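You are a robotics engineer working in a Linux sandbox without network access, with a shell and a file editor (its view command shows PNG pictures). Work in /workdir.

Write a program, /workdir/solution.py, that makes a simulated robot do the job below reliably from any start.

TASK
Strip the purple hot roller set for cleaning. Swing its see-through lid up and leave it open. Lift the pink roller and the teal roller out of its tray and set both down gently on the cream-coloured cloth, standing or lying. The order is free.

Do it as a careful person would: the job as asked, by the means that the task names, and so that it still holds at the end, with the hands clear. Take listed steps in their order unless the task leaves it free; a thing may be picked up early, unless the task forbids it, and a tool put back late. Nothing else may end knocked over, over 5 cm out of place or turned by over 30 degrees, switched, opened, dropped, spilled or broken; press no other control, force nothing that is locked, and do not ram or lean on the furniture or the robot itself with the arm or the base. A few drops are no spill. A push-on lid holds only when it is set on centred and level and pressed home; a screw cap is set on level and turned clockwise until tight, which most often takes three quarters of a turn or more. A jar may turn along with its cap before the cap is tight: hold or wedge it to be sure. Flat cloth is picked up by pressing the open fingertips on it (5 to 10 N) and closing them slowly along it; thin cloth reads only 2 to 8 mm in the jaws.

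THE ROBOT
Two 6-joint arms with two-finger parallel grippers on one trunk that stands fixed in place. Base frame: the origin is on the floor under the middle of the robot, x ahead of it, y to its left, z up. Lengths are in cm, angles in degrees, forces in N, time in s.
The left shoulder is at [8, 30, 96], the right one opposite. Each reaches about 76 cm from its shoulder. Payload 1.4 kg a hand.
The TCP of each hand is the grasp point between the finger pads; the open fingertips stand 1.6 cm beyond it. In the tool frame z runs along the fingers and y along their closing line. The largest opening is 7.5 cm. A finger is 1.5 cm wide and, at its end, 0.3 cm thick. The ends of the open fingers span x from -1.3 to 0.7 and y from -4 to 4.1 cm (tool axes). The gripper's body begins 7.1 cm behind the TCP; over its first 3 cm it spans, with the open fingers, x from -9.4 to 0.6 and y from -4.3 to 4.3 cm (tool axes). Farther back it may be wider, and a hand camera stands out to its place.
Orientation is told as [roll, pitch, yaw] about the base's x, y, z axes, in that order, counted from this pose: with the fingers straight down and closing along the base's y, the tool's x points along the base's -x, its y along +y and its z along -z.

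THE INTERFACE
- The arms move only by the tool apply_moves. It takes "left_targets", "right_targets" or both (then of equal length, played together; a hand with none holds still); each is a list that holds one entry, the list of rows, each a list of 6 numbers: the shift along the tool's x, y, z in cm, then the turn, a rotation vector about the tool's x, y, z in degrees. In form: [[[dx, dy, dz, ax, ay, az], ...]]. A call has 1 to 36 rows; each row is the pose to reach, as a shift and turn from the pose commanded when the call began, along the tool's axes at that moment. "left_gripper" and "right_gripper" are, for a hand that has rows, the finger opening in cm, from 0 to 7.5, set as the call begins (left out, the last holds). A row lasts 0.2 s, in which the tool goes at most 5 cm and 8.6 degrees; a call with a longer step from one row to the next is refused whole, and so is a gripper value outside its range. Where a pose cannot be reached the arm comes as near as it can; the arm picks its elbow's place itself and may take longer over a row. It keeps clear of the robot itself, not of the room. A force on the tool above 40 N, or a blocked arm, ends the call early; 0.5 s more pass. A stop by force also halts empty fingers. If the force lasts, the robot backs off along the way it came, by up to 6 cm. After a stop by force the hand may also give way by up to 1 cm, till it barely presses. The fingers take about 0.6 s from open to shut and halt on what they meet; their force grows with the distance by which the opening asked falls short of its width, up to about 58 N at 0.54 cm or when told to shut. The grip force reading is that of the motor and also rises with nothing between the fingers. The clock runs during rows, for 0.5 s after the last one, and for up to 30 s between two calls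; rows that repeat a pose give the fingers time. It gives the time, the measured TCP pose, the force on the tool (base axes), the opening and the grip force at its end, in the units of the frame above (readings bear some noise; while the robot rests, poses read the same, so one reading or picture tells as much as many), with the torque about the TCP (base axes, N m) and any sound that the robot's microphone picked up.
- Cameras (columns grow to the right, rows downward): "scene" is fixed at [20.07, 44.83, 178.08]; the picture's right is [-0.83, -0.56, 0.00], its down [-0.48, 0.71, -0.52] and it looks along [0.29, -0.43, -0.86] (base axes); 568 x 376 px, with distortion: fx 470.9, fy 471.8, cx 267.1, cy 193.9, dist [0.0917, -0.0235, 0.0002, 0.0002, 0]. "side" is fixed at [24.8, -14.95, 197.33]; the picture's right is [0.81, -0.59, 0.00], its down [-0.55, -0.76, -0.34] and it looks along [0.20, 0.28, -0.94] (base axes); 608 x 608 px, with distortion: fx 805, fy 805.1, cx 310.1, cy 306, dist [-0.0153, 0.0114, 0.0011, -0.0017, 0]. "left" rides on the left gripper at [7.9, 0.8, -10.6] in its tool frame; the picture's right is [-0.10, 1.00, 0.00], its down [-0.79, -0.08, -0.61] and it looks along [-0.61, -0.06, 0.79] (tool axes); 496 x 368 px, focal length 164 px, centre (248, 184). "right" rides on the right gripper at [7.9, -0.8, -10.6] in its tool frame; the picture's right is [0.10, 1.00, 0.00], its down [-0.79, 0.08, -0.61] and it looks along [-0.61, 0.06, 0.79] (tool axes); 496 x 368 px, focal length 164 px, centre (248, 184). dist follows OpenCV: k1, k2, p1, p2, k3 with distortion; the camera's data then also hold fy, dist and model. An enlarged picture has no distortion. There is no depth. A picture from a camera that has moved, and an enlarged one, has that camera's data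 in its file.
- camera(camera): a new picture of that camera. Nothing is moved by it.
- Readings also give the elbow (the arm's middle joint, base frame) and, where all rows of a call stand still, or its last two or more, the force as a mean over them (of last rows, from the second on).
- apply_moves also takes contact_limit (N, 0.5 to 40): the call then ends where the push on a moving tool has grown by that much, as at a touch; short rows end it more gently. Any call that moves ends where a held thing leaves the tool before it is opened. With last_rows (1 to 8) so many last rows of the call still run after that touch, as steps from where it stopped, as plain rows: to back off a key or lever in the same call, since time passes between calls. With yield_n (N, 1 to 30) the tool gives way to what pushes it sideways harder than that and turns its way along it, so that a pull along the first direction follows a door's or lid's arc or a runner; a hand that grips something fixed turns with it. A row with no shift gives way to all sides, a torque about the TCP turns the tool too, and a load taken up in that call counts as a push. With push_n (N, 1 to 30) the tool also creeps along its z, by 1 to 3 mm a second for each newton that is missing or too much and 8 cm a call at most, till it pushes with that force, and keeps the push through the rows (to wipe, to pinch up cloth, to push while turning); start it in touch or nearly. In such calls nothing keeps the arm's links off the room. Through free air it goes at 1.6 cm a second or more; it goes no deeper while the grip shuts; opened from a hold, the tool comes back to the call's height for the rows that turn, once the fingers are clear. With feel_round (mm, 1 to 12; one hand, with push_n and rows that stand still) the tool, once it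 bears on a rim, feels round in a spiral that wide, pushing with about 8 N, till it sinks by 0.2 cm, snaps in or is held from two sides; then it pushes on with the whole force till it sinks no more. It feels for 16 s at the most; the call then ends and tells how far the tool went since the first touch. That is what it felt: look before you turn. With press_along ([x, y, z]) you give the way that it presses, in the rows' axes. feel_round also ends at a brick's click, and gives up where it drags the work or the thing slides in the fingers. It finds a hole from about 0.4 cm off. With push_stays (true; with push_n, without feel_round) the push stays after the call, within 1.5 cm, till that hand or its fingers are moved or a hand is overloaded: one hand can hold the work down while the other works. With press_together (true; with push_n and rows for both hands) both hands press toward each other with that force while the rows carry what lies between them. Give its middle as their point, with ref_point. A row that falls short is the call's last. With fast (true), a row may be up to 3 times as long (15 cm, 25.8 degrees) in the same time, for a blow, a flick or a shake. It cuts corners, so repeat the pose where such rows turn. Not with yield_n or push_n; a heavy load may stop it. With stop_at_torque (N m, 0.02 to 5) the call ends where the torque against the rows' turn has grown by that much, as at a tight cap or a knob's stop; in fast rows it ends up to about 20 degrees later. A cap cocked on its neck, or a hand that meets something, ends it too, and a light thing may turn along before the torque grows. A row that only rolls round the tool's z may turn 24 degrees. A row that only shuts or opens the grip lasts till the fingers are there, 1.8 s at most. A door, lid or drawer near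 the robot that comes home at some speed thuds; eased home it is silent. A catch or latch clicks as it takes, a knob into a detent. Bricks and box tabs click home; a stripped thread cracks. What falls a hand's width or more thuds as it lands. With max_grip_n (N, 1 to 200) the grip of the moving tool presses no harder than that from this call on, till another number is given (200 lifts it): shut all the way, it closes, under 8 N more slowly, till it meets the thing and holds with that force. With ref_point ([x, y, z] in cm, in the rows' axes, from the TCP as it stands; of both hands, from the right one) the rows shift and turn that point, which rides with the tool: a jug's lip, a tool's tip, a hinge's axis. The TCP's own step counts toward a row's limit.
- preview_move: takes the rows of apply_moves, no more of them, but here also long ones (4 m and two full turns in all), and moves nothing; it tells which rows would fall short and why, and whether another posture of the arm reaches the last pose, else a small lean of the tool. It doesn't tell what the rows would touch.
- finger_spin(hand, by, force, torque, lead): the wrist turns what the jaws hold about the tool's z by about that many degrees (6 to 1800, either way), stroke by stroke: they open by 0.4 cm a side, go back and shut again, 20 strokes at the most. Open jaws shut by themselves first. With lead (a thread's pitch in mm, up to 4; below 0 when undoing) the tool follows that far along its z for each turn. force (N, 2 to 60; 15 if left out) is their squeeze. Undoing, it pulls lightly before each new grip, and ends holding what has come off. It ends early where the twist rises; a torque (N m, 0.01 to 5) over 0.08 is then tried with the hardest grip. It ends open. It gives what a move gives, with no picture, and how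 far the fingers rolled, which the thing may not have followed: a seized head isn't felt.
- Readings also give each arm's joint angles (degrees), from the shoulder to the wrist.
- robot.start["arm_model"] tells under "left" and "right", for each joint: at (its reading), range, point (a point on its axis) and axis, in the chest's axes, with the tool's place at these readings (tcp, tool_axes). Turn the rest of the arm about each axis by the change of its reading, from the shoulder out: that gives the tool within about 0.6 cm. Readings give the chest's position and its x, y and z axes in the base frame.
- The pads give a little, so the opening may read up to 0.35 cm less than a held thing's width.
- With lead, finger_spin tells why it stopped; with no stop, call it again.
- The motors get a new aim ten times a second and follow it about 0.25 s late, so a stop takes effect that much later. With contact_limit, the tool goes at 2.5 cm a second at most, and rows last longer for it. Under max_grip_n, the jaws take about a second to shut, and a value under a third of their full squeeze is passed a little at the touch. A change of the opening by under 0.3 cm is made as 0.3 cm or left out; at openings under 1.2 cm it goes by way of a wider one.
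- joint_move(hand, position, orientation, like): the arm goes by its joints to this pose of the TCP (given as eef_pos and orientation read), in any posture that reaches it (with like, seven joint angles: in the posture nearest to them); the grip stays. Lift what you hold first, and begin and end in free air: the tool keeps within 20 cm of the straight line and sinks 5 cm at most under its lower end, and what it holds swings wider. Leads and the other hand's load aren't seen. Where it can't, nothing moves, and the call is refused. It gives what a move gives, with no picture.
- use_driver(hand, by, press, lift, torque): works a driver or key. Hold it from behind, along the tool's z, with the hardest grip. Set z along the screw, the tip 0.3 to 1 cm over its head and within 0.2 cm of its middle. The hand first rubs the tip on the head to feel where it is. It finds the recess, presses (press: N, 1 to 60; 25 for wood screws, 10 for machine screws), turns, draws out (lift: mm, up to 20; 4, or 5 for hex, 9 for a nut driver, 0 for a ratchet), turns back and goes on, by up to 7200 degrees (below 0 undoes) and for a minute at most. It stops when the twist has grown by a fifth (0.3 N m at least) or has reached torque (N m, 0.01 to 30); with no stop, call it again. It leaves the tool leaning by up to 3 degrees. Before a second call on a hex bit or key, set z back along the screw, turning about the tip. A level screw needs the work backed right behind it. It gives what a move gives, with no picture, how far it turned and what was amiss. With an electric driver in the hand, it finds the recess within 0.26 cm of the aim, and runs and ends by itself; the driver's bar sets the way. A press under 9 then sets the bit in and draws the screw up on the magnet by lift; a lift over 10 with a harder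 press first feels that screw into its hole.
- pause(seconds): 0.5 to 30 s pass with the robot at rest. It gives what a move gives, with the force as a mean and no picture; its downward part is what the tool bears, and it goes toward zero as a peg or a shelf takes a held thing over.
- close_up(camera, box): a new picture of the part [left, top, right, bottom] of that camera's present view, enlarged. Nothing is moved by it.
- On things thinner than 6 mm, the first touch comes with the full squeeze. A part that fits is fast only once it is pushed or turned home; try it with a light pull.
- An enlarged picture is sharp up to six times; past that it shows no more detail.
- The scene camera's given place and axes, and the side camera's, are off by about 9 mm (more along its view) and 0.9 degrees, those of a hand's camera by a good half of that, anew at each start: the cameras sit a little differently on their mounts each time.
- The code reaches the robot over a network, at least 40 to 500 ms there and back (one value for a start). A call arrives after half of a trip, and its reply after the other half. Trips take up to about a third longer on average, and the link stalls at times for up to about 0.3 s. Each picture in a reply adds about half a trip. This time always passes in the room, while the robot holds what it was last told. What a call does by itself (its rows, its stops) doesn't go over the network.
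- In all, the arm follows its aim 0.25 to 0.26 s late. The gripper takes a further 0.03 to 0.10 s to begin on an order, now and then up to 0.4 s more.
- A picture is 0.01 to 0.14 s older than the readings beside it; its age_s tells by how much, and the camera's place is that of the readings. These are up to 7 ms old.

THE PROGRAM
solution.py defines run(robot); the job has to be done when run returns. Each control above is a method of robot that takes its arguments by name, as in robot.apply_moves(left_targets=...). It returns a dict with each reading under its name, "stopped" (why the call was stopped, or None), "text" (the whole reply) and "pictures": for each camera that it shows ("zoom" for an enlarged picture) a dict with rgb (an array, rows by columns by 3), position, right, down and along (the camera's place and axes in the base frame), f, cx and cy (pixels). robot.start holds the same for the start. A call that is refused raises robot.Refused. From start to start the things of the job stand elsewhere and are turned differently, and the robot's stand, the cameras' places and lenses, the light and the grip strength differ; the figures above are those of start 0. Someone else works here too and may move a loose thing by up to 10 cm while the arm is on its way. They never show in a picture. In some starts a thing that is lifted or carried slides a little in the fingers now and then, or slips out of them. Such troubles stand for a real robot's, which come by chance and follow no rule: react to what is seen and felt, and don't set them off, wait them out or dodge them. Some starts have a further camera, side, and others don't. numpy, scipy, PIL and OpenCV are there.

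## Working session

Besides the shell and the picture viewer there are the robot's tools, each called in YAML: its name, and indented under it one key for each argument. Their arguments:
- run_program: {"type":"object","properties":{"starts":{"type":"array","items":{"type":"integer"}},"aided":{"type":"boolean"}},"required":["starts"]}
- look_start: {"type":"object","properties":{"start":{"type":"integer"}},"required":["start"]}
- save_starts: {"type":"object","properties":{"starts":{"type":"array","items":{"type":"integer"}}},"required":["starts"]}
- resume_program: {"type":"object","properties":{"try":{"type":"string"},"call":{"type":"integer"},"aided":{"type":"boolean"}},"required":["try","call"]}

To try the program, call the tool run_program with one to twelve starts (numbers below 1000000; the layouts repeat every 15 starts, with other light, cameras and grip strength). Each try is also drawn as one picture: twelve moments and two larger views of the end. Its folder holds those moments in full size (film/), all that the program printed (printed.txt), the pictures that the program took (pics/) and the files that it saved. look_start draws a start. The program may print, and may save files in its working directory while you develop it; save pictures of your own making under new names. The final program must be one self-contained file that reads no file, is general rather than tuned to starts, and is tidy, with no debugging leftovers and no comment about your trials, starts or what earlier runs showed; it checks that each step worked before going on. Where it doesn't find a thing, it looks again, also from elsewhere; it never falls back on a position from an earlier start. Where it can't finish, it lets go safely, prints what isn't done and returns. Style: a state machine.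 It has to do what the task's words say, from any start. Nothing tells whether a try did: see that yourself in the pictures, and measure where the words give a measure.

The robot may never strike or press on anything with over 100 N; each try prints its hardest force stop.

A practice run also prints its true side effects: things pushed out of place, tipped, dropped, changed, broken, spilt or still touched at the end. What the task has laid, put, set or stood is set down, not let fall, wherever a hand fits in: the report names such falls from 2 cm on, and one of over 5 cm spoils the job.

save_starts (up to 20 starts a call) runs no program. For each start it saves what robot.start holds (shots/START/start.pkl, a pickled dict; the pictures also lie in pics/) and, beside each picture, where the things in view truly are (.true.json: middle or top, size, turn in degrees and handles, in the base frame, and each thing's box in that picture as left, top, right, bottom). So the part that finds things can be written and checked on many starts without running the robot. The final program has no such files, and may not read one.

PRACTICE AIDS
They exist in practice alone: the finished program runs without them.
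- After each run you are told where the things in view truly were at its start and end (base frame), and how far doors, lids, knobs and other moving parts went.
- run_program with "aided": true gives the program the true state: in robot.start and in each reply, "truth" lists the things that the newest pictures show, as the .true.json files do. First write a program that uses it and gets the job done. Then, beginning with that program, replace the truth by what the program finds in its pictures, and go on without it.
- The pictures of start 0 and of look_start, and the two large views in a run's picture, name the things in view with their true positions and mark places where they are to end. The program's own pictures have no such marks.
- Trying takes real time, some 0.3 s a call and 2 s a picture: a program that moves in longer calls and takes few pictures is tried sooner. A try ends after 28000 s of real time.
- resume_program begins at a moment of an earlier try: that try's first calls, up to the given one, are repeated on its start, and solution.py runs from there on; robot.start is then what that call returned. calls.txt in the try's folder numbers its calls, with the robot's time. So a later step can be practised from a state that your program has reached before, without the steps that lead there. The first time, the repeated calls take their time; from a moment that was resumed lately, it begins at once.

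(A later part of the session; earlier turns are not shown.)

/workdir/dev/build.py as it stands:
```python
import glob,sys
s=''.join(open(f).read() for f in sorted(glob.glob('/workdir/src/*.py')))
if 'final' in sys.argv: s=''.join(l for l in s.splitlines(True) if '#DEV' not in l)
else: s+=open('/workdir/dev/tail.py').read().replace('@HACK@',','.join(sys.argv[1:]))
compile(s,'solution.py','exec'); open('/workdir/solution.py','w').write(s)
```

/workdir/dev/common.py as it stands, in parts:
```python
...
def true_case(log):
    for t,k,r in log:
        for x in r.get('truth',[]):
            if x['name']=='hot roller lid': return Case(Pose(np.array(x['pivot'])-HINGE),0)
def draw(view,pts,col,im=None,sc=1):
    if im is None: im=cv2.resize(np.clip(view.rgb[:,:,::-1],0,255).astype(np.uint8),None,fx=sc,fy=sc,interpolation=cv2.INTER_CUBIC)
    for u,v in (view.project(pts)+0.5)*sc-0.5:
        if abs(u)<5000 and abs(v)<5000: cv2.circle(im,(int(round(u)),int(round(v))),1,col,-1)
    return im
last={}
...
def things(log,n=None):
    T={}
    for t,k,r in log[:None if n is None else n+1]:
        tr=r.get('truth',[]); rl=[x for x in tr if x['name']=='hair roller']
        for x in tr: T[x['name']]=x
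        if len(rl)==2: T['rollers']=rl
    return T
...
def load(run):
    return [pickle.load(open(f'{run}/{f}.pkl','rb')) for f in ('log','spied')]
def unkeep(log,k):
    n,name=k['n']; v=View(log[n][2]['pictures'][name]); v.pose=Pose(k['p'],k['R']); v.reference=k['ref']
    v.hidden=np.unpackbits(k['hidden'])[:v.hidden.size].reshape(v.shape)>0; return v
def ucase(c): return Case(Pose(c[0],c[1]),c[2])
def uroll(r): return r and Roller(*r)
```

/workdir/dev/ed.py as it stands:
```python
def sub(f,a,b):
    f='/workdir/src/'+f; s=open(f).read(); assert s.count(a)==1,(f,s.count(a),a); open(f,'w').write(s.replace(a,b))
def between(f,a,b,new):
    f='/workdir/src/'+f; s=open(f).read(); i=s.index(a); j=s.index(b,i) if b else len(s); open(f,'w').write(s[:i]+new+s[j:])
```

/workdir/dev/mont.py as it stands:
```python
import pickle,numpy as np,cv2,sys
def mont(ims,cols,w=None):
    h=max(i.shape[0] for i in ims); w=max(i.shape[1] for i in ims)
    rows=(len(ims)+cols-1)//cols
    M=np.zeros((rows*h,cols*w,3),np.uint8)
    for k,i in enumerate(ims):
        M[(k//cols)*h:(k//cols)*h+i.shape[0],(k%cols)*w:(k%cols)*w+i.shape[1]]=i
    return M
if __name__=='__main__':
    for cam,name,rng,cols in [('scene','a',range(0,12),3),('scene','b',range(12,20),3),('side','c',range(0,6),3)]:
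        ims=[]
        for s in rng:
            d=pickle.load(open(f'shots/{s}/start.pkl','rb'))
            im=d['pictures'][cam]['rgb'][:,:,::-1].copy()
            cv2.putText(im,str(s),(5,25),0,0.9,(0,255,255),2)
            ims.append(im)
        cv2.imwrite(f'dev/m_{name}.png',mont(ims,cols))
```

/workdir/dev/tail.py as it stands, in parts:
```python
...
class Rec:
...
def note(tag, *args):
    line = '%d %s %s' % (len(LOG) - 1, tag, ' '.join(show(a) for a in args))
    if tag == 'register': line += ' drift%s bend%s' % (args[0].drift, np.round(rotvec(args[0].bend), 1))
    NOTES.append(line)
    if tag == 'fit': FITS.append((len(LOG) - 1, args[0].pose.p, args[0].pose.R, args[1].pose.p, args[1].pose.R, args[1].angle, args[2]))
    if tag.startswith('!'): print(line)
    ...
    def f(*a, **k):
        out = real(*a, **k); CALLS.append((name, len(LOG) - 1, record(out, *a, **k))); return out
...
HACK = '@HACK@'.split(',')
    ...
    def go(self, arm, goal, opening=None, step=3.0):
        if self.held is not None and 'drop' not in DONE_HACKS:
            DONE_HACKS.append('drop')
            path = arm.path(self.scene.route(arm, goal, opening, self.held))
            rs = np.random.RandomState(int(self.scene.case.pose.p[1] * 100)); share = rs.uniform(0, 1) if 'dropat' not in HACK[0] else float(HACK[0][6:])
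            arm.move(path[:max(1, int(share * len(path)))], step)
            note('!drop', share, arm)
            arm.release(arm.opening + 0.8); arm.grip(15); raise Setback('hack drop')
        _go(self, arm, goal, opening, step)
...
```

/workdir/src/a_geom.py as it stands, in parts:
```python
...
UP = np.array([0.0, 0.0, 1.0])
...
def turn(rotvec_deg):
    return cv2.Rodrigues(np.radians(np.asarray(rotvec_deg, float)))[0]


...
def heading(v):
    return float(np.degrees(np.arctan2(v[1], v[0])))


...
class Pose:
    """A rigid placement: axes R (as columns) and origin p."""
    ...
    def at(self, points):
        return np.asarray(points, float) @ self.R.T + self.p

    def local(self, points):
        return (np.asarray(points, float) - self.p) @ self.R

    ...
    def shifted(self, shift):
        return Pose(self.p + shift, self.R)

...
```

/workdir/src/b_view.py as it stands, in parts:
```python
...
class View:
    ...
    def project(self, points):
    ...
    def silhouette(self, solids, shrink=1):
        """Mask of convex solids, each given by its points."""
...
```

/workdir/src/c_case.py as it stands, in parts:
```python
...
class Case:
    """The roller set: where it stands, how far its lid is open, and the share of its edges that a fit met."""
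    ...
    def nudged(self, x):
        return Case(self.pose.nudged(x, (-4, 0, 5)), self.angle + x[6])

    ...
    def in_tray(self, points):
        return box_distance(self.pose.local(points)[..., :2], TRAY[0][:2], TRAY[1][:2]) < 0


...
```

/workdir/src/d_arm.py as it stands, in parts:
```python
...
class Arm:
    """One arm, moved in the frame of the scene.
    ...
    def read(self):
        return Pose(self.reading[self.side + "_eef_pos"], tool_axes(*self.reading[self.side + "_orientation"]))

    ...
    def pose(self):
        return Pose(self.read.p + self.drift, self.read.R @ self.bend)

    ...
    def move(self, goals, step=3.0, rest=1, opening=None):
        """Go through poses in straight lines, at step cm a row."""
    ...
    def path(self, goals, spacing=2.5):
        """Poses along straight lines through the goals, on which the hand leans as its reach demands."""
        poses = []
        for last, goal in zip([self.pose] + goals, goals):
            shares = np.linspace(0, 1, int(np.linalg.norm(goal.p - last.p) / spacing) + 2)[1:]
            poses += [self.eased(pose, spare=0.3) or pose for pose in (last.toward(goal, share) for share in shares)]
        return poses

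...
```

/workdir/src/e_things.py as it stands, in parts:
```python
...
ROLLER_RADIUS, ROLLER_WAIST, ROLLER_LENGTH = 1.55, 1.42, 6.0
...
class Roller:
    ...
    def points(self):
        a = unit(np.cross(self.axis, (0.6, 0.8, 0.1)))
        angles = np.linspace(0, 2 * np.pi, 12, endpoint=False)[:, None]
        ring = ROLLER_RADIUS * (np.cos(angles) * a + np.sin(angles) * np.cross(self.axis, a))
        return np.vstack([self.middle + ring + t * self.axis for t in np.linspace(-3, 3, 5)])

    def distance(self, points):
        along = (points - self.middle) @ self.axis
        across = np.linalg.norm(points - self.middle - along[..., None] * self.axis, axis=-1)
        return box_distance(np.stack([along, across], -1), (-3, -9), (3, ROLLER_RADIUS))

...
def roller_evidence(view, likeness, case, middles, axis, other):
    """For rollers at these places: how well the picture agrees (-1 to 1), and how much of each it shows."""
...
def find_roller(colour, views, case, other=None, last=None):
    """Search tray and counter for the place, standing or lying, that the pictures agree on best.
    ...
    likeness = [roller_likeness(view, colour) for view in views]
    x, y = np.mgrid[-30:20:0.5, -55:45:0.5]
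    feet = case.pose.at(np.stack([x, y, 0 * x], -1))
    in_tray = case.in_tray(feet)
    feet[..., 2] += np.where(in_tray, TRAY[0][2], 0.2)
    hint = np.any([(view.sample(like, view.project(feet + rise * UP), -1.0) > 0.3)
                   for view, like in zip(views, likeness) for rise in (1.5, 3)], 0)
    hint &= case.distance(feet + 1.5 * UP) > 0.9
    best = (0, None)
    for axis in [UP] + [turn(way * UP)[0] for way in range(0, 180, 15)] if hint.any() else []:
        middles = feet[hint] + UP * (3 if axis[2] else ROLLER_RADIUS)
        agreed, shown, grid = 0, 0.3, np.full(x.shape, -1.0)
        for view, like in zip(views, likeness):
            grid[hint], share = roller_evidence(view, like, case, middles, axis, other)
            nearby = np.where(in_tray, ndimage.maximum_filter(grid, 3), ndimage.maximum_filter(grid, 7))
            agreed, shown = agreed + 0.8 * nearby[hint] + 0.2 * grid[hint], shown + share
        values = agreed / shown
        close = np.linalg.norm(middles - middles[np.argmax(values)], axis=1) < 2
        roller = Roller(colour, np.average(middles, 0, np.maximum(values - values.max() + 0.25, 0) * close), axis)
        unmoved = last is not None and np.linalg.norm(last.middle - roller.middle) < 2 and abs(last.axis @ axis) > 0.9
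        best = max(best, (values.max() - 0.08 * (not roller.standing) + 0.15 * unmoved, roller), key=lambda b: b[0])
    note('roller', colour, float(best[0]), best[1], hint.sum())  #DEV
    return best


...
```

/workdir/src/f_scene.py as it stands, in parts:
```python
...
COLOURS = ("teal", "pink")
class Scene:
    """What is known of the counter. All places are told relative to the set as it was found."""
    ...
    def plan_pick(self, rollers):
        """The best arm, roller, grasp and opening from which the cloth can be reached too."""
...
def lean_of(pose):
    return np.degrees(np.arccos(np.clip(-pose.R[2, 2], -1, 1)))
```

run_program:
  starts: [34,42,35,36]
  aided: true

```text
start 34: the program ran to its end; ended at 262 s after 113 calls; force stops 0; side effects: none; picture: runs/017_start34/film.png
truly, at the start (base frame, cm): hot roller lid middle [62.9, 6.0, 100.7], turned to -0.0 degrees (shut 0.0, open 95.0); hair roller middle [63.6, 13.0, 99.1], turned -1.0 degrees; cotton handkerchief middle [53.7, -22.7, 90.1], its own corners [[67.9, -36.5, 90.1], [67.7, -10.5, 90.2], [41.2, -10.0, 90.1], [41.4, -36.0, 90.5]], 100% lying open; hair roller middle [62.5, -1.2, 99.1], turned 92.0 degrees; blue washcloth middle [56.8, 35.1, 90.3], its own corners [[71.2, 25.2, 90.3], [67.1, 48.7, 90.3], [43.2, 44.8, 90.3], [47.4, 21.2, 90.4]], 100% lying open; folding counter side top drawer middle [58.6, -15.8, 74.2], slid to 0.0 (shut 0.0, open 36.0); hot roller set power switch middle [55.1, -0.5, 92.8], turned to -24.0 degrees (shut -24.0, open 24.0); hot roller set middle [63.0, 6.0, 94.2], turned -90.0 degrees; folding counter cupboard right door middle [41.8, 30.9, 47.5], turned to 0.0 degrees (shut 0.0, open 105.0)
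truly, at the end (base frame, cm): hot roller lid middle [74.0, 6.0, 103.2], turned to 88.2 degrees (shut 0.0, open 95.0); hair roller middle [50.3, -19.8, 93.1], turned -26.0 degrees; cotton handkerchief middle [53.7, -22.7, 90.1], its own corners [[67.8, -36.5, 90.1], [67.8, -10.5, 90.2], [41.2, -10.0, 90.1], [41.5, -35.9, 90.5]], 100% lying open; hair roller middle [50.1, -26.7, 93.1], turned 43.0 degrees; blue washcloth middle [56.8, 35.1, 90.3], its own corners [[71.2, 25.2, 90.3], [67.1, 48.7, 90.3], [43.2, 44.8, 90.3], [47.4, 21.2, 90.4]], 100% lying open
truly, parts that move: hot roller lid turns from 0 (shut) to 95 (open) degrees: -0 at the start, -0 to 88.8 on the way, 88.2 at the end; folding counter side top drawer slides from 0 (shut) to 360 (open) mm: 0 at the start, 0 to 0 on the way, 0 at the end; hot roller set power switch turns from -24 (shut) to 24 (open) degrees: -24 at the start, -24 to -24 on the way, -24 at the end; folding counter cupboard right door turns from 0 (shut) to 105 (open) degrees: 0 at the start, 0 to 0 on the way, 0 at the end; counter scale tare button slides from 0 (shut) to 2 (open) mm: -0 at the start, -0 to -0 on the way, -0 at the end; steam iron heat dial turns from 0 (shut) to 270 (open) degrees: 0 at the start, 0 to 0 on the way, 0 at the end; spin dryer power switch turns from -24 (shut) to 24 (open) degrees: -24 at the start, -24 to -24 on the way, -24 at the end
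OPEN_LID: hack half
62 !drop 0.13 r p[ 63.41  -3.33 105.29] o[ -0. -59.  32.] lag[ 0.12  0.24 -0.94] w3.04 F[7. 3. 2.]
SET_DOWN: hack drop
Done: the lid stands open and both rollers rest on the cloth.

start 42: the program ran to its end; ended at 269 s after 132 calls; force stops 0; side effects: hotroller was dropped, not set down; hair roller was let fall 8 cm into its place; picture: runs/017_start42/film.png
truly, at the start (base frame, cm): hot roller lid middle [62.9, 6.0, 100.7], turned to -0.0 degrees (shut 0.0, open 95.0); hair roller middle [65.3, 6.6, 99.1], turned 173.0 degrees; cotton handkerchief middle [53.7, -22.7, 90.1], its own corners [[67.9, -36.5, 90.1], [67.7, -10.5, 90.2], [41.2, -10.0, 90.1], [41.4, -36.0, 90.5]], 100% lying open; hair roller middle [59.2, 2.0, 99.1], turned 111.0 degrees; blue washcloth middle [56.8, 35.1, 90.3], its own corners [[71.2, 25.2, 90.3], [67.1, 48.7, 90.3], [43.2, 44.8, 90.3], [47.4, 21.2, 90.4]], 100% lying open; folding counter side top drawer middle [58.6, -15.8, 74.2], slid to 0.0 (shut 0.0, open 36.0); hot roller set power switch middle [55.1, -0.5, 92.8], turned to -24.0 degrees (shut -24.0, open 24.0); hot roller set middle [63.0, 6.0, 94.2], turned -90.0 degrees; folding counter cupboard right door middle [41.8, 30.9, 47.5], turned to 0.0 degrees (shut 0.0, open 105.0)
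truly, at the end (base frame, cm): hot roller lid middle [74.2, 6.0, 103.0], turned to 89.9 degrees (shut 0.0, open 95.0); hair roller middle [51.2, -18.2, 93.1], turned 145.0 degrees; cotton handkerchief middle [53.7, -22.7, 90.1], its own corners [[67.9, -36.5, 90.1], [67.7, -10.5, 90.2], [41.2, -10.0, 90.1], [41.4, -36.0, 90.5]], 100% lying open; hair roller middle [50.5, -25.3, 93.1], turned 70.0 degrees; blue washcloth middle [56.8, 35.1, 90.3], its own corners [[71.2, 25.2, 90.3], [67.1, 48.7, 90.3], [43.2, 44.8, 90.3], [47.4, 21.2, 90.4]], 100% lying open; catch cup middle [50.0, 72.0, 94.3], turned 90.0 degrees; spin dryer power switch middle [65.1, 49.5, 110.6], turned to -24.0 degrees (shut -24.0, open 24.0)
truly, parts that move: hot roller lid turns from 0 (shut) to 95 (open) degrees: -0 at the start, -0 to 89.9 on the way, 89.9 at the end; folding counter side top drawer slides from 0 (shut) to 360 (open) mm: 0 at the start, 0 to 0 on the way, 0 at the end; hot roller set power switch turns from -24 (shut) to 24 (open) degrees: -24 at the start, -24 to -24 on the way, -24 at the end; folding counter cupboard right door turns from 0 (shut) to 105 (open) degrees: 0 at the start, 0 to 0 on the way, 0 at the end; spin dryer power switch turns from -24 (shut) to 24 (open) degrees: -24 at the start, -24 to -24 on the way, -24 at the end; counter scale tare button slides from 0 (shut) to 2 (open) mm: -0 at the start, -0 to -0 on the way, -0 at the end; steam iron heat dial turns from 0 (shut) to 270 (open) degrees: 0 at the start, 0 to 0 on the way, 0 at the end; folding counter side second drawer slides from 0 (shut) to 360 (open) mm: 0 at the start, 0 to 0 on the way, 0 at the end
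OPEN_LID: hack half
60 !drop 0.88 r p[ 48.4  -26.24 104.19] o[ -0. -59.   5.] lag[ 0.04  0.05 -0.28] w2.98 F[3. 1. 1.]
SET_DOWN: hack drop
Done: the lid stands open and both rollers rest on the cloth.

start 35: the program ran to its end; ended at 238 s after 124 calls; force stops 0; side effects: none; picture: runs/017_start35/film.png
truly, at the start (base frame, cm): hot roller lid middle [57.9, 11.0, 100.7], turned to -0.0 degrees (shut 0.0, open 95.0); hair roller middle [60.4, 14.5, 99.1], turned 104.0 degrees; cotton handkerchief middle [48.7, -17.7, 90.1], its own corners [[62.9, -31.5, 90.1], [62.7, -5.5, 90.2], [36.2, -5.0, 90.1], [36.4, -31.0, 90.5]], 100% lying open; hair roller middle [61.1, 5.8, 99.1], turned -24.0 degrees; blue washcloth middle [51.8, 40.1, 90.3], its own corners [[66.2, 30.2, 90.3], [62.1, 53.7, 90.3], [38.2, 49.8, 90.3], [42.4, 26.2, 90.4]], 100% lying open; hot roller set power switch middle [50.1, 4.5, 92.8], turned to -24.0 degrees (shut -24.0, open 24.0); hot roller set middle [58.0, 11.0, 94.2], turned -90.0 degrees; spin dryer power switch middle [60.1, 54.5, 110.6], turned to -24.0 degrees (shut -24.0, open 24.0); counter scale tare button middle [72.4, 26.5, 91.9], slid to -0.0 (shut 0.0, open 0.2)
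truly, at the end (base frame, cm): hot roller lid middle [69.1, 11.0, 103.1], turned to 88.6 degrees (shut 0.0, open 95.0); hair roller middle [45.6, -21.4, 93.1], turned 58.0 degrees; cotton handkerchief middle [48.7, -17.7, 90.1], its own corners [[62.8, -31.5, 90.1], [62.7, -5.5, 90.2], [36.2, -5.0, 90.1], [36.4, -31.0, 90.5]], 100% lying open; hair roller middle [46.0, -13.6, 93.1], turned -59.0 degrees; blue washcloth middle [51.8, 40.1, 90.3], its own corners [[66.2, 30.2, 90.3], [62.1, 53.7, 90.3], [38.2, 49.8, 90.3], [42.4, 26.2, 90.4]], 100% lying open
truly, parts that move: hot roller lid turns from 0 (shut) to 95 (open) degrees: -0 at the start, -0 to 88.9 on the way, 88.6 at the end; hot roller set power switch turns from -24 (shut) to 24 (open) degrees: -24 at the start, -24 to -24 on the way, -24 at the end; spin dryer power switch turns from -24 (shut) to 24 (open) degrees: -24 at the start, -24 to -24 on the way, -24 at the end; counter scale tare button slides from 0 (shut) to 2 (open) mm: -0 at the start, -0 to -0 on the way, -0 at the end; folding counter side top drawer slides from 0 (shut) to 360 (open) mm: 0 at the start, 0 to 0 on the way, 0 at the end; steam iron heat dial turns from 0 (shut) to 270 (open) degrees: 0 at the start, 0 to 0 on the way, 0 at the end; folding counter side second drawer slides from 0 (shut) to 360 (open) mm: 0 at the start, 0 to 0 on the way, 0 at the end
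OPEN_LID: hack half
56 !drop 0.13 l p[ 54.06  17.32 106.25] o[  0. -52. -15.] lag[-0.01 -0.02 -0.76] w3.07 F[ 6. -2.  2.]
SET_DOWN: hack drop
Done: the lid stands open and both rollers rest on the cloth.

start 36: the program ran to its end; ended at 313 s after 167 calls; force stops 0; side effects: hotroller was dropped, not set down; hair roller was let fall 11 cm into its place; picture: runs/017_start36/film.png
truly, at the start (base frame, cm): hot roller lid middle [57.9, 11.0, 100.7], turned to -0.0 degrees (shut 0.0, open 95.0); hair roller middle [59.3, 15.2, 99.1], turned 117.0 degrees; cotton handkerchief middle [48.7, -17.7, 90.1], its own corners [[62.9, -31.5, 90.1], [62.7, -5.5, 90.2], [36.2, -5.0, 90.1], [36.4, -31.0, 90.5]], 100% lying open; hair roller middle [61.3, 4.4, 99.1], turned -36.0 degrees; blue washcloth middle [51.8, 40.1, 90.3], its own corners [[66.2, 30.2, 90.3], [62.1, 53.7, 90.3], [38.2, 49.8, 90.3], [42.4, 26.2, 90.4]], 100% lying open; hot roller set power switch middle [50.1, 4.5, 92.8], turned to -24.0 degrees (shut -24.0, open 24.0); hot roller set middle [58.0, 11.0, 94.2], turned -90.0 degrees; spin dryer power switch middle [60.1, 54.5, 110.6], turned to -24.0 degrees (shut -24.0, open 24.0); counter scale tare button middle [72.4, 26.5, 91.9], slid to -0.0 (shut 0.0, open 0.2)
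truly, at the end (base frame, cm): hot roller lid middle [68.9, 11.0, 103.3], turned to 87.0 degrees (shut 0.0, open 95.0); hair roller middle [55.6, -5.2, 91.6], turned 170.0 degrees; cotton handkerchief middle [48.7, -17.7, 90.1], its own corners [[62.8, -31.5, 90.1], [62.7, -5.5, 90.2], [36.2, -5.0, 90.1], [36.4, -31.0, 90.5]], 100% lying open; hair roller middle [47.5, -21.4, 93.1], turned -81.0 degrees; blue washcloth middle [51.8, 40.1, 90.3], its own corners [[66.2, 30.2, 90.3], [62.1, 53.7, 90.3], [38.2, 49.8, 90.3], [42.4, 26.2, 90.4]], 100% lying open
truly, parts that move: hot roller lid turns from 0 (shut) to 95 (open) degrees: -0 at the start, -0 to 88.1 on the way, 87 at the end; hot roller set power switch turns from -24 (shut) to 24 (open) degrees: -24 at the start, -24 to -24 on the way, -24 at the end; spin dryer power switch turns from -24 (shut) to 24 (open) degrees: -24 at the start, -24 to -24 on the way, -24 at the end; counter scale tare button slides from 0 (shut) to 2 (open) mm: -0 at the start, -0 to -0 on the way, -0 at the end; folding counter side top drawer slides from 0 (shut) to 360 (open) mm: 0 at the start, 0 to 0 on the way, 0 at the end; steam iron heat dial turns from 0 (shut) to 270 (open) degrees: 0 at the start, 0 to 0 on the way, 0 at the end; folding counter side second drawer slides from 0 (shut) to 360 (open) mm: 0 at the start, 0 to 0 on the way, 0 at the end
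OPEN_LID: hack half
58 !drop 0.35 l p[ 54.62   0.9  105.51] o[ -1. -54. -29.] lag[-0.12  0.19  0.17] w3.00 F[-4.  4. -2.]
SET_DOWN: hack drop
SURVEY: no roller that is still to be moved is seen within reach
SURVEY: no roller that is still to be moved is seen within reach
SURVEY: no roller that is still to be moved is seen within reach
SURVEY: no roller that is still to be moved is seen within reach
SURVEY: no roller that is still to be moved is seen within reach
SURVEY: no roller that is still to be moved is seen within reach
SURVEY: no roller that is still to be moved is seen within reach
SURVEY: no roller that is still to be moved is seen within reach
SURVEY: no roller that is still to be moved is seen within reach
SURVEY: no roller that is still to be moved is seen within reach
SURVEY: no roller that is still to be moved is seen within reach
Not done: the pink roller is not set down on the cloth
```

```bash
cd /workdir && grep -n -A16 "hack drop" runs/017_start36/notes.txt | cut -c1-200; tail -22 runs/017_start36/notes.txt | cut -c1-200; ls runs/017_start36/film
```

```text
109:60 setback hack drop
110-60 state RECOVER
111-61 move l p[ 54.65   0.97 105.51] o[ -1. -54. -29.] lag[-0.09  0.26  0.17] w4.48 F[ 1. -0.  0.] 4 {'left_gripper': 4.5}
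112-62 move l p[ 50.87   3.18 110.22] o[ -1. -54. -29.] lag[ 0.42 -0.21 -0.33] w4.48 F[ 4. -2.  2.] 8 {}
113-62 route 1 10.07 2.00
114-63 move l p[ 26.3   45.46 104.08] o[  0. -20.  37.] lag[-0.09 -0.11 -0.13] w4.48 F[-2. -5. -5.] 21 {}
115-65 fit view case[58.79 10.56 89.42] yaw1.0 lid88.2 0.93 0.93 0.93
116-65 fit view case[58.75 10.62 89.53] yaw1.1 lid86.3 0.86 0.86 0.86
117-65 route 1 9.90 2.00
118-66 move l p[ 42.38  14.48 105.66] o[ -0. -44. -11.] lag[-0.3   0.19 -0.33] w6.98 F[-3.  3. -2.] 16 {'left_gripper': 7.0}
119-67 fit view case[58.55 11.05 89.28] yaw1.7 lid88.1 0.87 0.85 0.87
120-67 register l p[ 42.6   14.51 105.78] o[ -2. -45. -10.] lag[-0.3   0.19 -0.33] w6.98 F[-3.  3. -2.] case[58.75 10.59 89.49] yaw1.1 lid88.1 drift[ 0.63 -0.41 -0.08] bend[-0.2  0.1 -1.2]
121-67 state SURVEY
122-67 route 1 10.57 2.00
123-68 move l p[ 26.46  45.54 104.18] o[  0. -20.  37.] lag[-0.15 -0.06 -0.15] w6.98 F[-2. -4. -5.] 16 {}
124-70 fit view case[58.76 10.6  89.49] yaw1.1 lid88.3 0.93 0.93 0.93
125-70 fit view case[58.75 10.59 89.5 ] yaw1.1 lid86.1 0.86 0.86 0.86
160 roller pink 0.84 pink[56.75 -2.71 91.24] ax[ 0. -1.  0.] 640
160 cloth 1.22 [ 50.3  -18.57  89.49] 0 0.00
160 plan 
160 setback no roller that is still to be moved is seen within reach
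160 state RECOVER
162 fit view case[58.73 10.63 89.56] yaw1.1 lid88.7 0.97 0.97 0.97
162 fit view case[58.75 10.57 89.5 ] yaw1.1 lid83.6 0.87 0.87 0.87
162 route 1 9.90 2.00
163 move l p[ 42.34  14.42 105.74] o[ -0. -44. -11.] lag[-0.35  0.12 -0.26] w7.00 F[-2.  3. -2.] 16 {'left_gripper': 7.0}
164 fit view case[58.79 10.6  89.43] yaw0.7 lid87.5 0.79 0.79 0.79
164 register l p[ 42.24  14.32 105.76] o[ -0. -45. -10.] lag[-0.35  0.12 -0.26] w7.00 F[-2.  3. -2.] case[58.75 10.59 89.49] yaw1.1 lid87.5 drift[ 0.59 -0.45 -0.11] bend[-0.2 -0.1 -1.3]
164 state SURVEY
164 route 1 10.91 2.00
165 move l p[ 26.53  45.39 104.2 ] o[  0. -20.  37.] lag[-0.04 -0.17 -0.1 ] w7.00 F[-1. -2. -2.] 16 {}
167 fit view case[58.76 10.57 89.48] yaw1.1 lid88.8 0.97 0.97 0.96
167 fit view case[58.75 10.55 89.48] yaw1.1 lid83.6 0.87 0.87 0.87
167 roller teal 0.89 teal[ 48.57 -21.61  92.69] ax[0. 0. 1.] 442
167 roller pink 0.84 pink[56.88 -3.55 91.24] ax[ 0. -1.  0.] 640
167 cloth 1.22 [ 50.3  -18.57  89.49] 0 0.00
167 plan 
167 setback no roller that is still to be moved is seen within reach
167 state GIVE_UP
00_0s.png
01_35s.png
02_50s.png
03_81s.png
04_108s.png
05_141s.png
06_171s.png
07_212s.png
08_239s.png
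09_278s.png
10_300s.png
11_313s.png
```

```bash
cd /workdir && python3 - <<'E'
import sys; sys.path.insert(0,'/workdir/dev')
from common import *
log,C=load('runs/017_start36')
fr=[c for c in C if c[0]=='find_rollers'][-1]
fixed,near,case,rs=fr[2]
ims=[]
for k in fixed+near[-1:]:
    v=unkeep(log,k); 
    im=draw(v,np.vstack([uroll(r).points() for r in rs]),(0,255,0),sc=2)
    u=((v.project(uroll(rs[1]).middle)+0.5)*2).astype(int)
    im=cv2.copyMakeBorder(im,200,200,200,200,cv2.BORDER_CONSTANT)
    ims.append(im[u[1]+30:u[1]+370,u[0]+30:u[0]+370])
cv2.imwrite('dev/v.png',np.hstack(ims))
print([x for x in things(log)['rollers']])
E
grep "roller pink" runs/017_start36/notes.txt
```

```text
[{'name': 'hair roller', 'centre': [55.6, -5.2, 91.6], 'size': [3.2, 3.0, 6.0], 'yaw': 170.0, 'tilt': 88, 'foot_top_z': [89.5, 93.7]}, {'name': 'hair roller', 'centre': [47.5, -21.4, 93.1], 'size': [3.2, 3.0, 6.0], 'yaw': -81.0, 'tilt': 0, 'foot_top_z': [90.1, 96.1]}]
47 roller pink 0.90 pink[59.94 14.82 98.59] ax[0. 0. 1.] 843
70 roller pink 0.63 pink[56.01 -1.82 91.24] ax[ 0.5  -0.87  0.  ] 629
97 roller pink 0.55 pink[56.62 -3.83 91.24] ax[ 0. -1.  0.] 567
104 roller pink 0.86 pink[56.92 -3.21 91.24] ax[ 0. -1.  0.] 640
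111 roller pink 0.83 pink[56.84 -2.68 91.24] ax[ 0. -1.  0.] 620
118 roller pink 0.84 pink[56.88 -3.49 91.24] ax[ 0. -1.  0.] 633
125 roller pink 0.84 pink[56.77 -2.72 91.24] ax[ 0. -1.  0.] 643
132 roller pink 0.83 pink[56.8  -2.78 91.24] ax[ 0. -1.  0.] 627
139 roller pink 0.85 pink[56.75 -2.71 91.24] ax[ 0. -1.  0.] 633
146 roller pink 0.74 pink[56.67 -2.57 91.24] ax[ 0. -1.  0.] 619
153 roller pink 0.84 pink[56.76 -2.68 91.24] ax[ 0. -1.  0.] 630
160 roller pink 0.84 pink[56.75 -2.71 91.24] ax[ 0. -1.  0.] 640
167 roller pink 0.84 pink[56.88 -3.55 91.24] ax[ 0. -1.  0.] 640
```

View /workdir/dev/v.png

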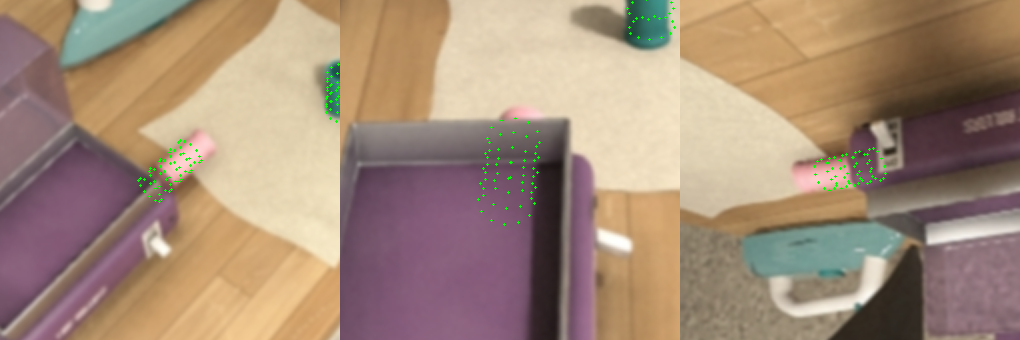

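```bash
cd /workdir && cat dev/t19.py; python3 - <<'E'
import sys; sys.path.insert(0,'/workdir/dev')
from ed import *
between('e_things.py','''        middles = feet[hint] + UP''','''        values = agreed / shown
''','''        middles = feet[hint] + UP * (3 if axis[2] else ROLLER_RADIUS)
        agreed, shown = 0, 0.3
        for view, like in zip(views, likeness):
            evidence, share = roller_evidence(view, like, case, middles, axis, other)
            agreed, shown = agreed + tolerant(evidence), shown + tolerant(share)
''')
sub('e_things.py','''        values = agreed / shown
''','''        values = agreed / shown - (case.distance(middles + [[[-2]], [[2]]] * axis).min(0) < 0.3)
''')
sub('e_things.py','''    best = (0, None)
    for axis in''','''
    def tolerant(values):
        grid = np.full(x.shape, -1.0)
        grid[hint] = values
        nearby = np.where(in_tray, ndimage.maximum_filter(grid, 3), ndimage.maximum_filter(grid, 7))
        return 0.8 * nearby[hint] + 0.2 * values

    best = (0, None)
    for axis in''')
E
cat > dev/t35.py <<'E'
import sys; sys.path.insert(0,'/workdir/dev')
from common import *
for run in sys.argv[1:]:
    log,C=load(run); tc=true_case(log); o=[]
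    for name,n,rec in C:
        if name!='find_rollers' or n>125: continue
        fixed,near,case,rs=rec; case=ucase(case); V=[unkeep(log,k) for k in fixed+near]
        T=things(log,n)['rollers']; T=[case.pose.at(tc.pose.local(t['centre'])) for t in T]
        other=None
        for col in COLOURS:
            val,r=find_roller(col,V,case,other); other=r
            old=next((uroll(q) for q in rs if q[0]==col),None)
            e=lambda r: min(np.linalg.norm(r.middle-t) for t in T) if r else 99
            o.append('%.2f:%.1f(%.1f)%s'%(val,e(r),e(old),'' if r and r.standing else 'L'))
    print(run[5:],*o)
E
time python3 dev/t35.py runs/017* runs/016_start3[018] runs/015*
```

```text
from common import *
def truths(log,n):
    for m in range(n,0,-1):
        C=[x['centre'] for x in log[m][2].get('truth',[]) if x['name']=='hair roller']
        if len(C)==2: return np.array(C)
for run in sys.argv[1:]:
    log,S=load(run); tc=true_case(log); k=0
    for name,n,d in S:
        if name!='find_rollers': continue
        k+=1
        if k>3: break
        fixed=[unkeep(log,v) for v in d[0]]; near=[unkeep(log,v) for v in d[1]]; c=ucase(d[2]); C=c.pose.at(tc.pose.local(truths(log,n)))
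        s=''; t0=time.time()
        for views in (fixed+near,fixed[:1]+near,fixed[:1]):
            o=None
            for col in COLOURS:
                val,r=find_roller(col,views,c,o); o=r
                t=C[np.argmin(np.linalg.norm(C-r.middle,axis=1))]; s+=' %s%.2f%s'%('' if r.standing else 'L',val,(r.middle-t)[:2])
            s+=' |'
        print(run[9:],n,s,'%.1fs'%(time.time()-t0))
017_start34 0.80:0.1(0.2) 0.83:0.1(0.0) 0.76:0.5(0.5) 0.72:0.1(0.1) 0.63:0.4(0.2) 0.85:0.1(0.1)
017_start35 0.85:0.1(0.1) 0.73:0.2(0.2) 0.85:0.1(0.1) 0.67:0.2(0.2) 0.86:0.2(0.2) 0.74:0.9(0.9) 0.75:0.6(0.6) 0.66:0.7(0.6)
017_start36 0.90:0.1(0.1) 0.90:0.0(0.0) 0.89:0.1(0.1) 0.31:1.5(3.9)L 0.74:0.5(0.5) 0.41:1.4(1.8)L 0.75:0.3(0.3) 0.49:0.2(2.5)L 0.76:0.2(0.2) 0.43:1.4(3.0)L 0.76:0.2(0.2) 0.49:1.1(2.2)L 0.76:0.2(0.2) 0.48:0.4(2.9)L
017_start42 0.71:0.2(0.2) 0.86:0.1(0.1) 0.79:0.3(0.3) 0.76:0.1(0.1) 0.83:0.2(0.2) 0.72:0.0(0.0)
016_start30 0.53:0.5(0.5) 0.85:0.6(1.6) 0.50:0.6(1.5) 0.89:1.1(1.1) 0.77:0.3(0.3) 0.83:0.5(0.5) 0.78:0.3(0.3) 0.85:0.5(0.5)
016_start31 0.72:0.0(0.0) 0.76:0.1(0.1) 0.46:0.3(0.3) 0.79:0.3(0.3) 0.56:0.2(0.2) 0.80:0.3(1.1)
016_start38 0.85:0.2(0.2) 0.86:0.1(0.2) 0.73:0.1(0.1) 0.82:0.9(0.9) 0.72:1.1(1.1) 0.82:0.2(0.2)
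015_start10 0.87:0.2(0.2) 0.89:0.0(0.0) 0.89:0.1(0.1) 0.88:0.1(0.1) 0.86:0.2(0.2) 0.89:0.3(0.3) 0.74:0.4(0.4) 0.80:0.5(0.5)
015_start11 0.73:0.1(0.1) 0.85:0.2(0.2) 0.73:0.3(0.3) 0.87:0.4(0.4) 0.74:0.3(0.3) 0.90:0.4(0.4)
015_start13 0.82:0.0(0.0) 0.84:0.1(0.1) 0.87:0.2(0.2) 0.82:0.6(0.6) 0.82:0.3(0.3) 0.86:0.4(0.4)
015_start14 0.85:0.2(0.2) 0.86:0.6(0.5) 0.82:0.2(0.2) 0.83:0.4(0.4) 0.84:0.6(0.6) 0.88:0.7(0.7)
015_start22 0.85:0.2(0.2) 0.84:0.1(0.1) 0.81:0.1(0.1) 0.90:0.4(0.4) 0.77:0.4(0.4) 0.89:0.4(0.4)
015_start9 0.78:0.1(0.1) 0.77:0.2(0.3) 0.74:0.1(0.1) 0.72:0.2(0.2) 0.72:0.4(0.4) 0.76:0.3(0.1)
real	0m59.847s
user	0m59.188s
sys	0m0.373s
```

```bash
cd /workdir && cat > dev/t36.py <<'E'
import sys; sys.path.insert(0,'/workdir/dev')
from common import *
import common
orig=common.roller_likeness
for run in sys.argv[1:]:
    log,C=load(run); tc=true_case(log); o=[]
    for name,n,rec in [c for c in C if c[0]=='find_rollers'][:2]:
        fixed,near,case,rs=rec; case=ucase(case); V=[unkeep(log,k) for k in fixed+near]
        for col in COLOURS:
            me=next((uroll(q) for q in rs if q[0]==col),None); other=next((uroll(q) for q in rs if q[0]!=col),None)
            def like(view,colour):
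                l=orig(view,colour); m=cv2.dilate(view.silhouette([me.points()]),np.ones((15,15),np.uint8))>0
                return np.where(m,-1,l)
            common.roller_likeness=like
            for W in (V,V[:len(fixed)],V[:1]):
                val,r=common.find_roller(col,W,case,other); o.append('%.2f'%val)
            o.append('|')
    print(run[5:],*o)
E
time python3 dev/t36.py runs/017* runs/016_start3[018] runs/015* runs/014*
```

```text
017_start34 0.08 0.33 0.33 | 0.00 0.00 0.00 | 0.04 0.31 0.31 | 0.00 0.00 0.00 |
017_start35 0.10 0.27 0.11 | 0.00 0.00 0.00 | 0.15 0.35 0.09 | 0.00 0.00 0.00 |
017_start36 0.06 0.28 0.28 | 0.00 0.00 0.00 | 0.07 0.25 0.25 | 0.00 0.00 0.00 |
017_start42 0.05 0.19 0.42 | 0.00 0.00 0.00 | 0.03 0.16 0.40 | 0.00 0.00 0.00 |
016_start30 0.01 0.14 0.14 | 0.00 0.00 0.00 | 0.00 0.15 0.15 | 0.00 0.00 0.00 |
016_start31 0.17 0.41 0.41 | 0.00 0.00 0.00 | 0.00 0.34 0.34 | 0.00 0.00 0.00 |
016_start38 0.14 0.32 0.32 | 0.00 0.00 0.00 | 0.00 0.28 0.28 | 0.00 0.00 0.00 |
015_start10 0.17 0.32 0.31 | 0.00 0.00 0.28 | 0.21 0.33 0.32 | 0.00 0.00 0.28 |
015_start11 0.15 0.40 0.40 | 0.00 0.00 0.00 | 0.00 0.39 0.39 | 0.00 0.00 0.00 |
015_start13 0.11 0.29 0.29 | 0.00 0.00 0.00 | 0.00 0.25 0.25 | 0.00 0.00 0.00 |
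015_start14 0.00 0.00 0.00 | 0.00 0.00 0.00 | 0.00 0.00 0.00 | 0.00 0.00 0.00 |
015_start22 0.22 0.37 0.37 | 0.00 0.08 0.00 | 0.00 0.35 0.35 | 0.21 0.21 0.00 |
015_start9 0.02 0.16 0.31 | 0.00 0.00 0.00 | 0.03 0.15 0.28 | 0.00 0.00 0.00 |
014_start0 0.09 0.28 0.28 | 0.00 0.00 0.00 | 0.00 0.25 0.25 | 0.00 0.00 0.00 |
014_start2 0.06 0.25 0.25 | 0.00 0.00 0.00 | 0.00 0.25 0.25 | 0.00 0.00 0.00 |
014_start3 0.19 0.30 0.35 | 0.00 0.00 0.00 | 0.16 0.33 0.39 | 0.00 0.00 0.00 |
014_start5 0.10 0.29 0.29 | 0.00 0.00 0.00 | 0.00 0.24 0.24 | 0.00 0.00 0.05 |
014_start6 0.14 0.27 0.29 | 0.00 0.00 0.00 | 0.00 0.20 0.21 | 0.00 0.00 0.00 |
014_start7 0.00 0.00 0.20 | 0.00 0.00 0.00 | 0.00 0.00 0.18 | 0.00 0.00 0.00 |
real	0m49.226s
user	0m48.841s
sys	0m0.416s
```

```bash
cd /workdir && cat > dev/t37.py <<'E'
import sys; sys.path.insert(0,'/workdir/dev')
from common import *
class R: pass
rs=np.random.RandomState(int(sys.argv[2]) if len(sys.argv)>2 else 0)
mode=sys.argv[1]
tot=ok=0; t0=time.time()
for s,(cx,cy) in ((0,(58,11)),(4,(63,6)),(7,(58,16)),(10,(63,11))):
    r=R(); r.start=pickle.load(open(f'shots/{s}/start.pkl','rb'))
    arms=[Arm(r,h) for h in('left','right')]; sc=Scene(r,arms); sc.case=Case(Pose((cx,cy,90)),90); sc.cloth=Pose((cx-9,cy-29,90))
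    for k in range(8):
        while True:
            ax=turn(rs.uniform(0,180)*UP)[0]
            if mode=='tray': m=np.r_[rs.uniform(-5,5),rs.uniform(-9,9),6.1+1.55]
            else: m=np.r_[rs.uniform(-20,5),rs.uniform(-30,10),1.75]
            ro=Roller('pink',sc.case.pose.at(m),ax)
            if sc.case.distance(ro.points()).min()>-0.1 and sc.case.in_tray(ro.middle)==(mode=='tray'): break
        sc.rollers={'pink':ro}
        p=sc.plan_pick([ro]); tot+=1; ok+=p is not None
        print((cx,cy),np.round(m[:2],1),round(heading(ax)),'gap %.1f'%sc.case.distance(ro.points()[np.abs(ro.points()[:,2]-ro.middle[2])<0.9]).min(),p and '%s lean %.0f yaw %.0f open %.1f v%.1f'%(p[0].side,lean_of(p[2]),heading(p[2].R[:,1])-90,p[3],last['plan'][0]))
print(ok,tot,time.time()-t0)
E
python3 dev/t37.py tray; python3 dev/t37.py counter
```

```text
(58, 11) [2.2 1.8] -99 gap 1.1 left lean 60 yaw -9 open 7.5 v2.4
(58, 11) [-0.8  2.6] -98 gap 1.1 left lean 60 yaw -8 open 7.5 v2.4
(58, 11) [2.9 0.5] -69 gap 0.4 None
(58, 11) [3.7 8.6] -140 gap -0.0 None
(58, 11) [-0.4  5. ] -144 gap 1.0 left lean 54 yaw -54 open 7.5 v2.1
(58, 11) [ 1.4 -6.4] -21 gap 0.9 left lean 48 yaw -21 open 4.5 v1.2
(58, 11) [ 0.2 -1.5] -170 gap 1.0 left lean 54 yaw 10 open 5.5 v2.0
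(58, 11) [-1.4 -1.1] -123 gap 0.9 right lean 60 yaw 57 open 5.5 v0.9
(63, 6) [-4.4  3. ] -126 gap 0.2 left lean 66 yaw -36 open 7.5 v0.4
(63, 6) [-2.9 -6.7] -121 gap -0.1 right lean 54 yaw 59 open 4.5 v-0.1
(63, 6) [-1.4  1.3] -57 gap 0.9 right lean 60 yaw 33 open 7.5 v1.5
(63, 6) [ 4.9 -7.2] -79 gap -0.1 None
(63, 6) [-3.4  2.8] -38 gap 0.3 right lean 66 yaw 52 open 7.5 v0.4
(63, 6) [-0.3 -4.6] -46 gap 0.9 left lean 60 yaw -46 open 5.5 v1.9
(63, 6) [-3.  -2.4] -25 gap 0.3 left lean 48 yaw -25 open 5.5 v0.9
(63, 6) [ 4.8 -0.6] -17 gap 0.0 None
(58, 16) [1.  4.3] -176 gap 1.0 left lean 54 yaw 4 open 5.5 v2.1
(58, 16) [-2.2 -6.8] -7 gap 0.5 left lean 48 yaw -7 open 4.5 v0.6
(58, 16) [-2.3  0.4] -102 gap 1.1 left lean 54 yaw -12 open 7.5 v2.3
(58, 16) [-2.1 -5.7] -129 gap 0.6 right lean 54 yaw 51 open 4.5 v0.8
(58, 16) [-4.8  5.9] -106 gap -0.0 None
(58, 16) [ 1.8 -4.1] -1 gap 0.9 left lean 54 yaw -1 open 5.5 v2.1
(58, 16) [0.9 1.3] -104 gap 1.1 None
(58, 16) [ 2.  -3.6] -152 gap 0.4 left lean 60 yaw 28 open 4.5 v1.4
(63, 11) [-1.   6.9] -146 gap 0.0 left lean 60 yaw -56 open 7.5 v-0.1
(63, 11) [3.8 3.5] -105 gap -0.1 left lean 66 yaw -15 open 7.5 v0.5
(63, 11) [-0.8  1.9] -116 gap 0.7 None
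(63, 11) [-2.   2.9] -3 gap 0.7 left lean 54 yaw -3 open 5.5 v2.1
(63, 11) [ 1.2 -1.3] -52 gap 0.9 None
(63, 11) [-2.   1.3] -24 gap 0.4 left lean 54 yaw -24 open 5.5 v2.2
(63, 11) [0.7 2.8] -106 gap 1.1 None
(63, 11) [-0.7  7.1] -117 gap 0.3 None
22 32 103.89090418815613
(58, 11) [  3.1 -27.2] -102 gap 12.9 right lean 48 yaw -12 open 7.5 v2.0
(58, 11) [-19.5   3.3] -16 gap 9.2 left lean 48 yaw -16 open 5.5 v2.1
(58, 11) [ -4.  -24.3] -21 gap 10.7 right lean 48 yaw -21 open 5.5 v1.8
(58, 11) [ -7.  -13.4] -170 gap 0.4 None
(58, 11) [-19.5  -5.3] -102 gap 9.0 left lean 48 yaw -12 open 7.5 v2.0
(58, 11) [-11.  -12.5] -123 gap 1.1 right lean 48 yaw 57 open 5.5 v2.0
(58, 11) [-18.5  -3.3] -126 gap 7.6 left lean 48 yaw -36 open 7.5 v2.1
(58, 11) [-14.7 -24.8] -121 gap 12.9 left lean 48 yaw -31 open 7.5 v2.0
(63, 6) [-10.9  -7.2] -57 gap 0.0 right lean 48 yaw 33 open 7.5 v1.0
(63, 6) [  4.7 -25.9] -79 gap 11.7 right lean 48 yaw 11 open 7.5 v1.8
(63, 6) [-16.   -3.9] -38 gap 4.0 right lean 48 yaw 52 open 7.5 v2.0
(63, 6) [ -8.3 -20.2] -46 gap 6.4 right lean 48 yaw 44 open 7.5 v2.0
(63, 6) [-17.2  -3.7] -29 gap 5.3 right lean 48 yaw 61 open 7.5 v2.0
(63, 6) [-15.1 -15.3] -25 gap 6.3 right lean 48 yaw 65 open 7.5 v1.9
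(63, 6) [-17.6   3.5] -148 gap 7.2 right lean 48 yaw 32 open 5.5 v2.1
(63, 6) [-12.9 -25.2] -7 gap 13.3 right lean 48 yaw -7 open 5.5 v2.0
(58, 16) [-17.  -17.3] -53 gap 10.3 right lean 48 yaw 37 open 7.5 v2.1
(58, 16) [-18.4  -2.3] -75 gap 7.3 right lean 48 yaw 15 open 7.5 v1.9
(58, 16) [-13.4  -9.1] -102 gap 2.5 left lean 48 yaw -12 open 7.5 v2.0
(58, 16) [ -3.3 -24.7] -57 gap 10.4 right lean 48 yaw 33 open 7.5 v2.1
(58, 16) [-12.8 -22.7] -129 gap 9.8 right lean 48 yaw 51 open 5.5 v2.0
(58, 16) [-19.5   3.2] -106 gap 10.2 right lean 48 yaw 74 open 5.5 v2.0
(58, 16) [ -3.1 -19.2] -1 gap 6.6 right lean 48 yaw -1 open 5.5 v1.9
(58, 16) [  4.1 -20. ] -132 gap 5.8 right lean 48 yaw 48 open 5.5 v1.7
(63, 11) [ -2.5 -18.1] -152 gap 4.4 right lean 48 yaw 28 open 5.5 v2.1
(63, 11) [-12.5  -3.6] -3 gap 0.8 left lean 48 yaw -3 open 5.5 v2.0
(63, 11) [-12.5  -7.2] -24 gap 0.4 left lean 48 yaw -24 open 5.5 v2.1
(63, 11) [ -2.4 -26. ] -145 gap 12.0 right lean 48 yaw 35 open 5.5 v2.0
(63, 11) [  1.7 -23.5] -27 gap 9.8 right lean 54 yaw -27 open 5.5 v1.0
(63, 11) [-16.9   3.9] -111 gap 7.4 left lean 48 yaw -21 open 7.5 v2.1
(63, 11) [-19.7 -15.6] -154 gap 10.3 right lean 48 yaw 26 open 5.5 v2.1
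(63, 11) [-15.7  -9.2] -131 gap 3.8 right lean 48 yaw 49 open 5.5 v2.1
31 32 52.447588205337524
```

```bash
cd /workdir && python3 - <<'E'
s=open('dev/tail.py').read()
s=s.replace("            note('!drop', share, arm)\n","            if 'tilt' in HACK: arm.move([arm.pose.shifted(UP).nudged(np.r_[0, 0, 0, arm.pose.R[:, 2] * rs.choice([-35, 35])])], 2.0)\n            note('!drop', share, arm)\n")
s=s.replace("share = rs.uniform(0, 1)","share = rs.choice([0, 0, 0.45, 0.6])")
open('dev/tail.py','w').write(s)
E
python3 dev/build.py drop,tilt
```

```text
(no output)
```

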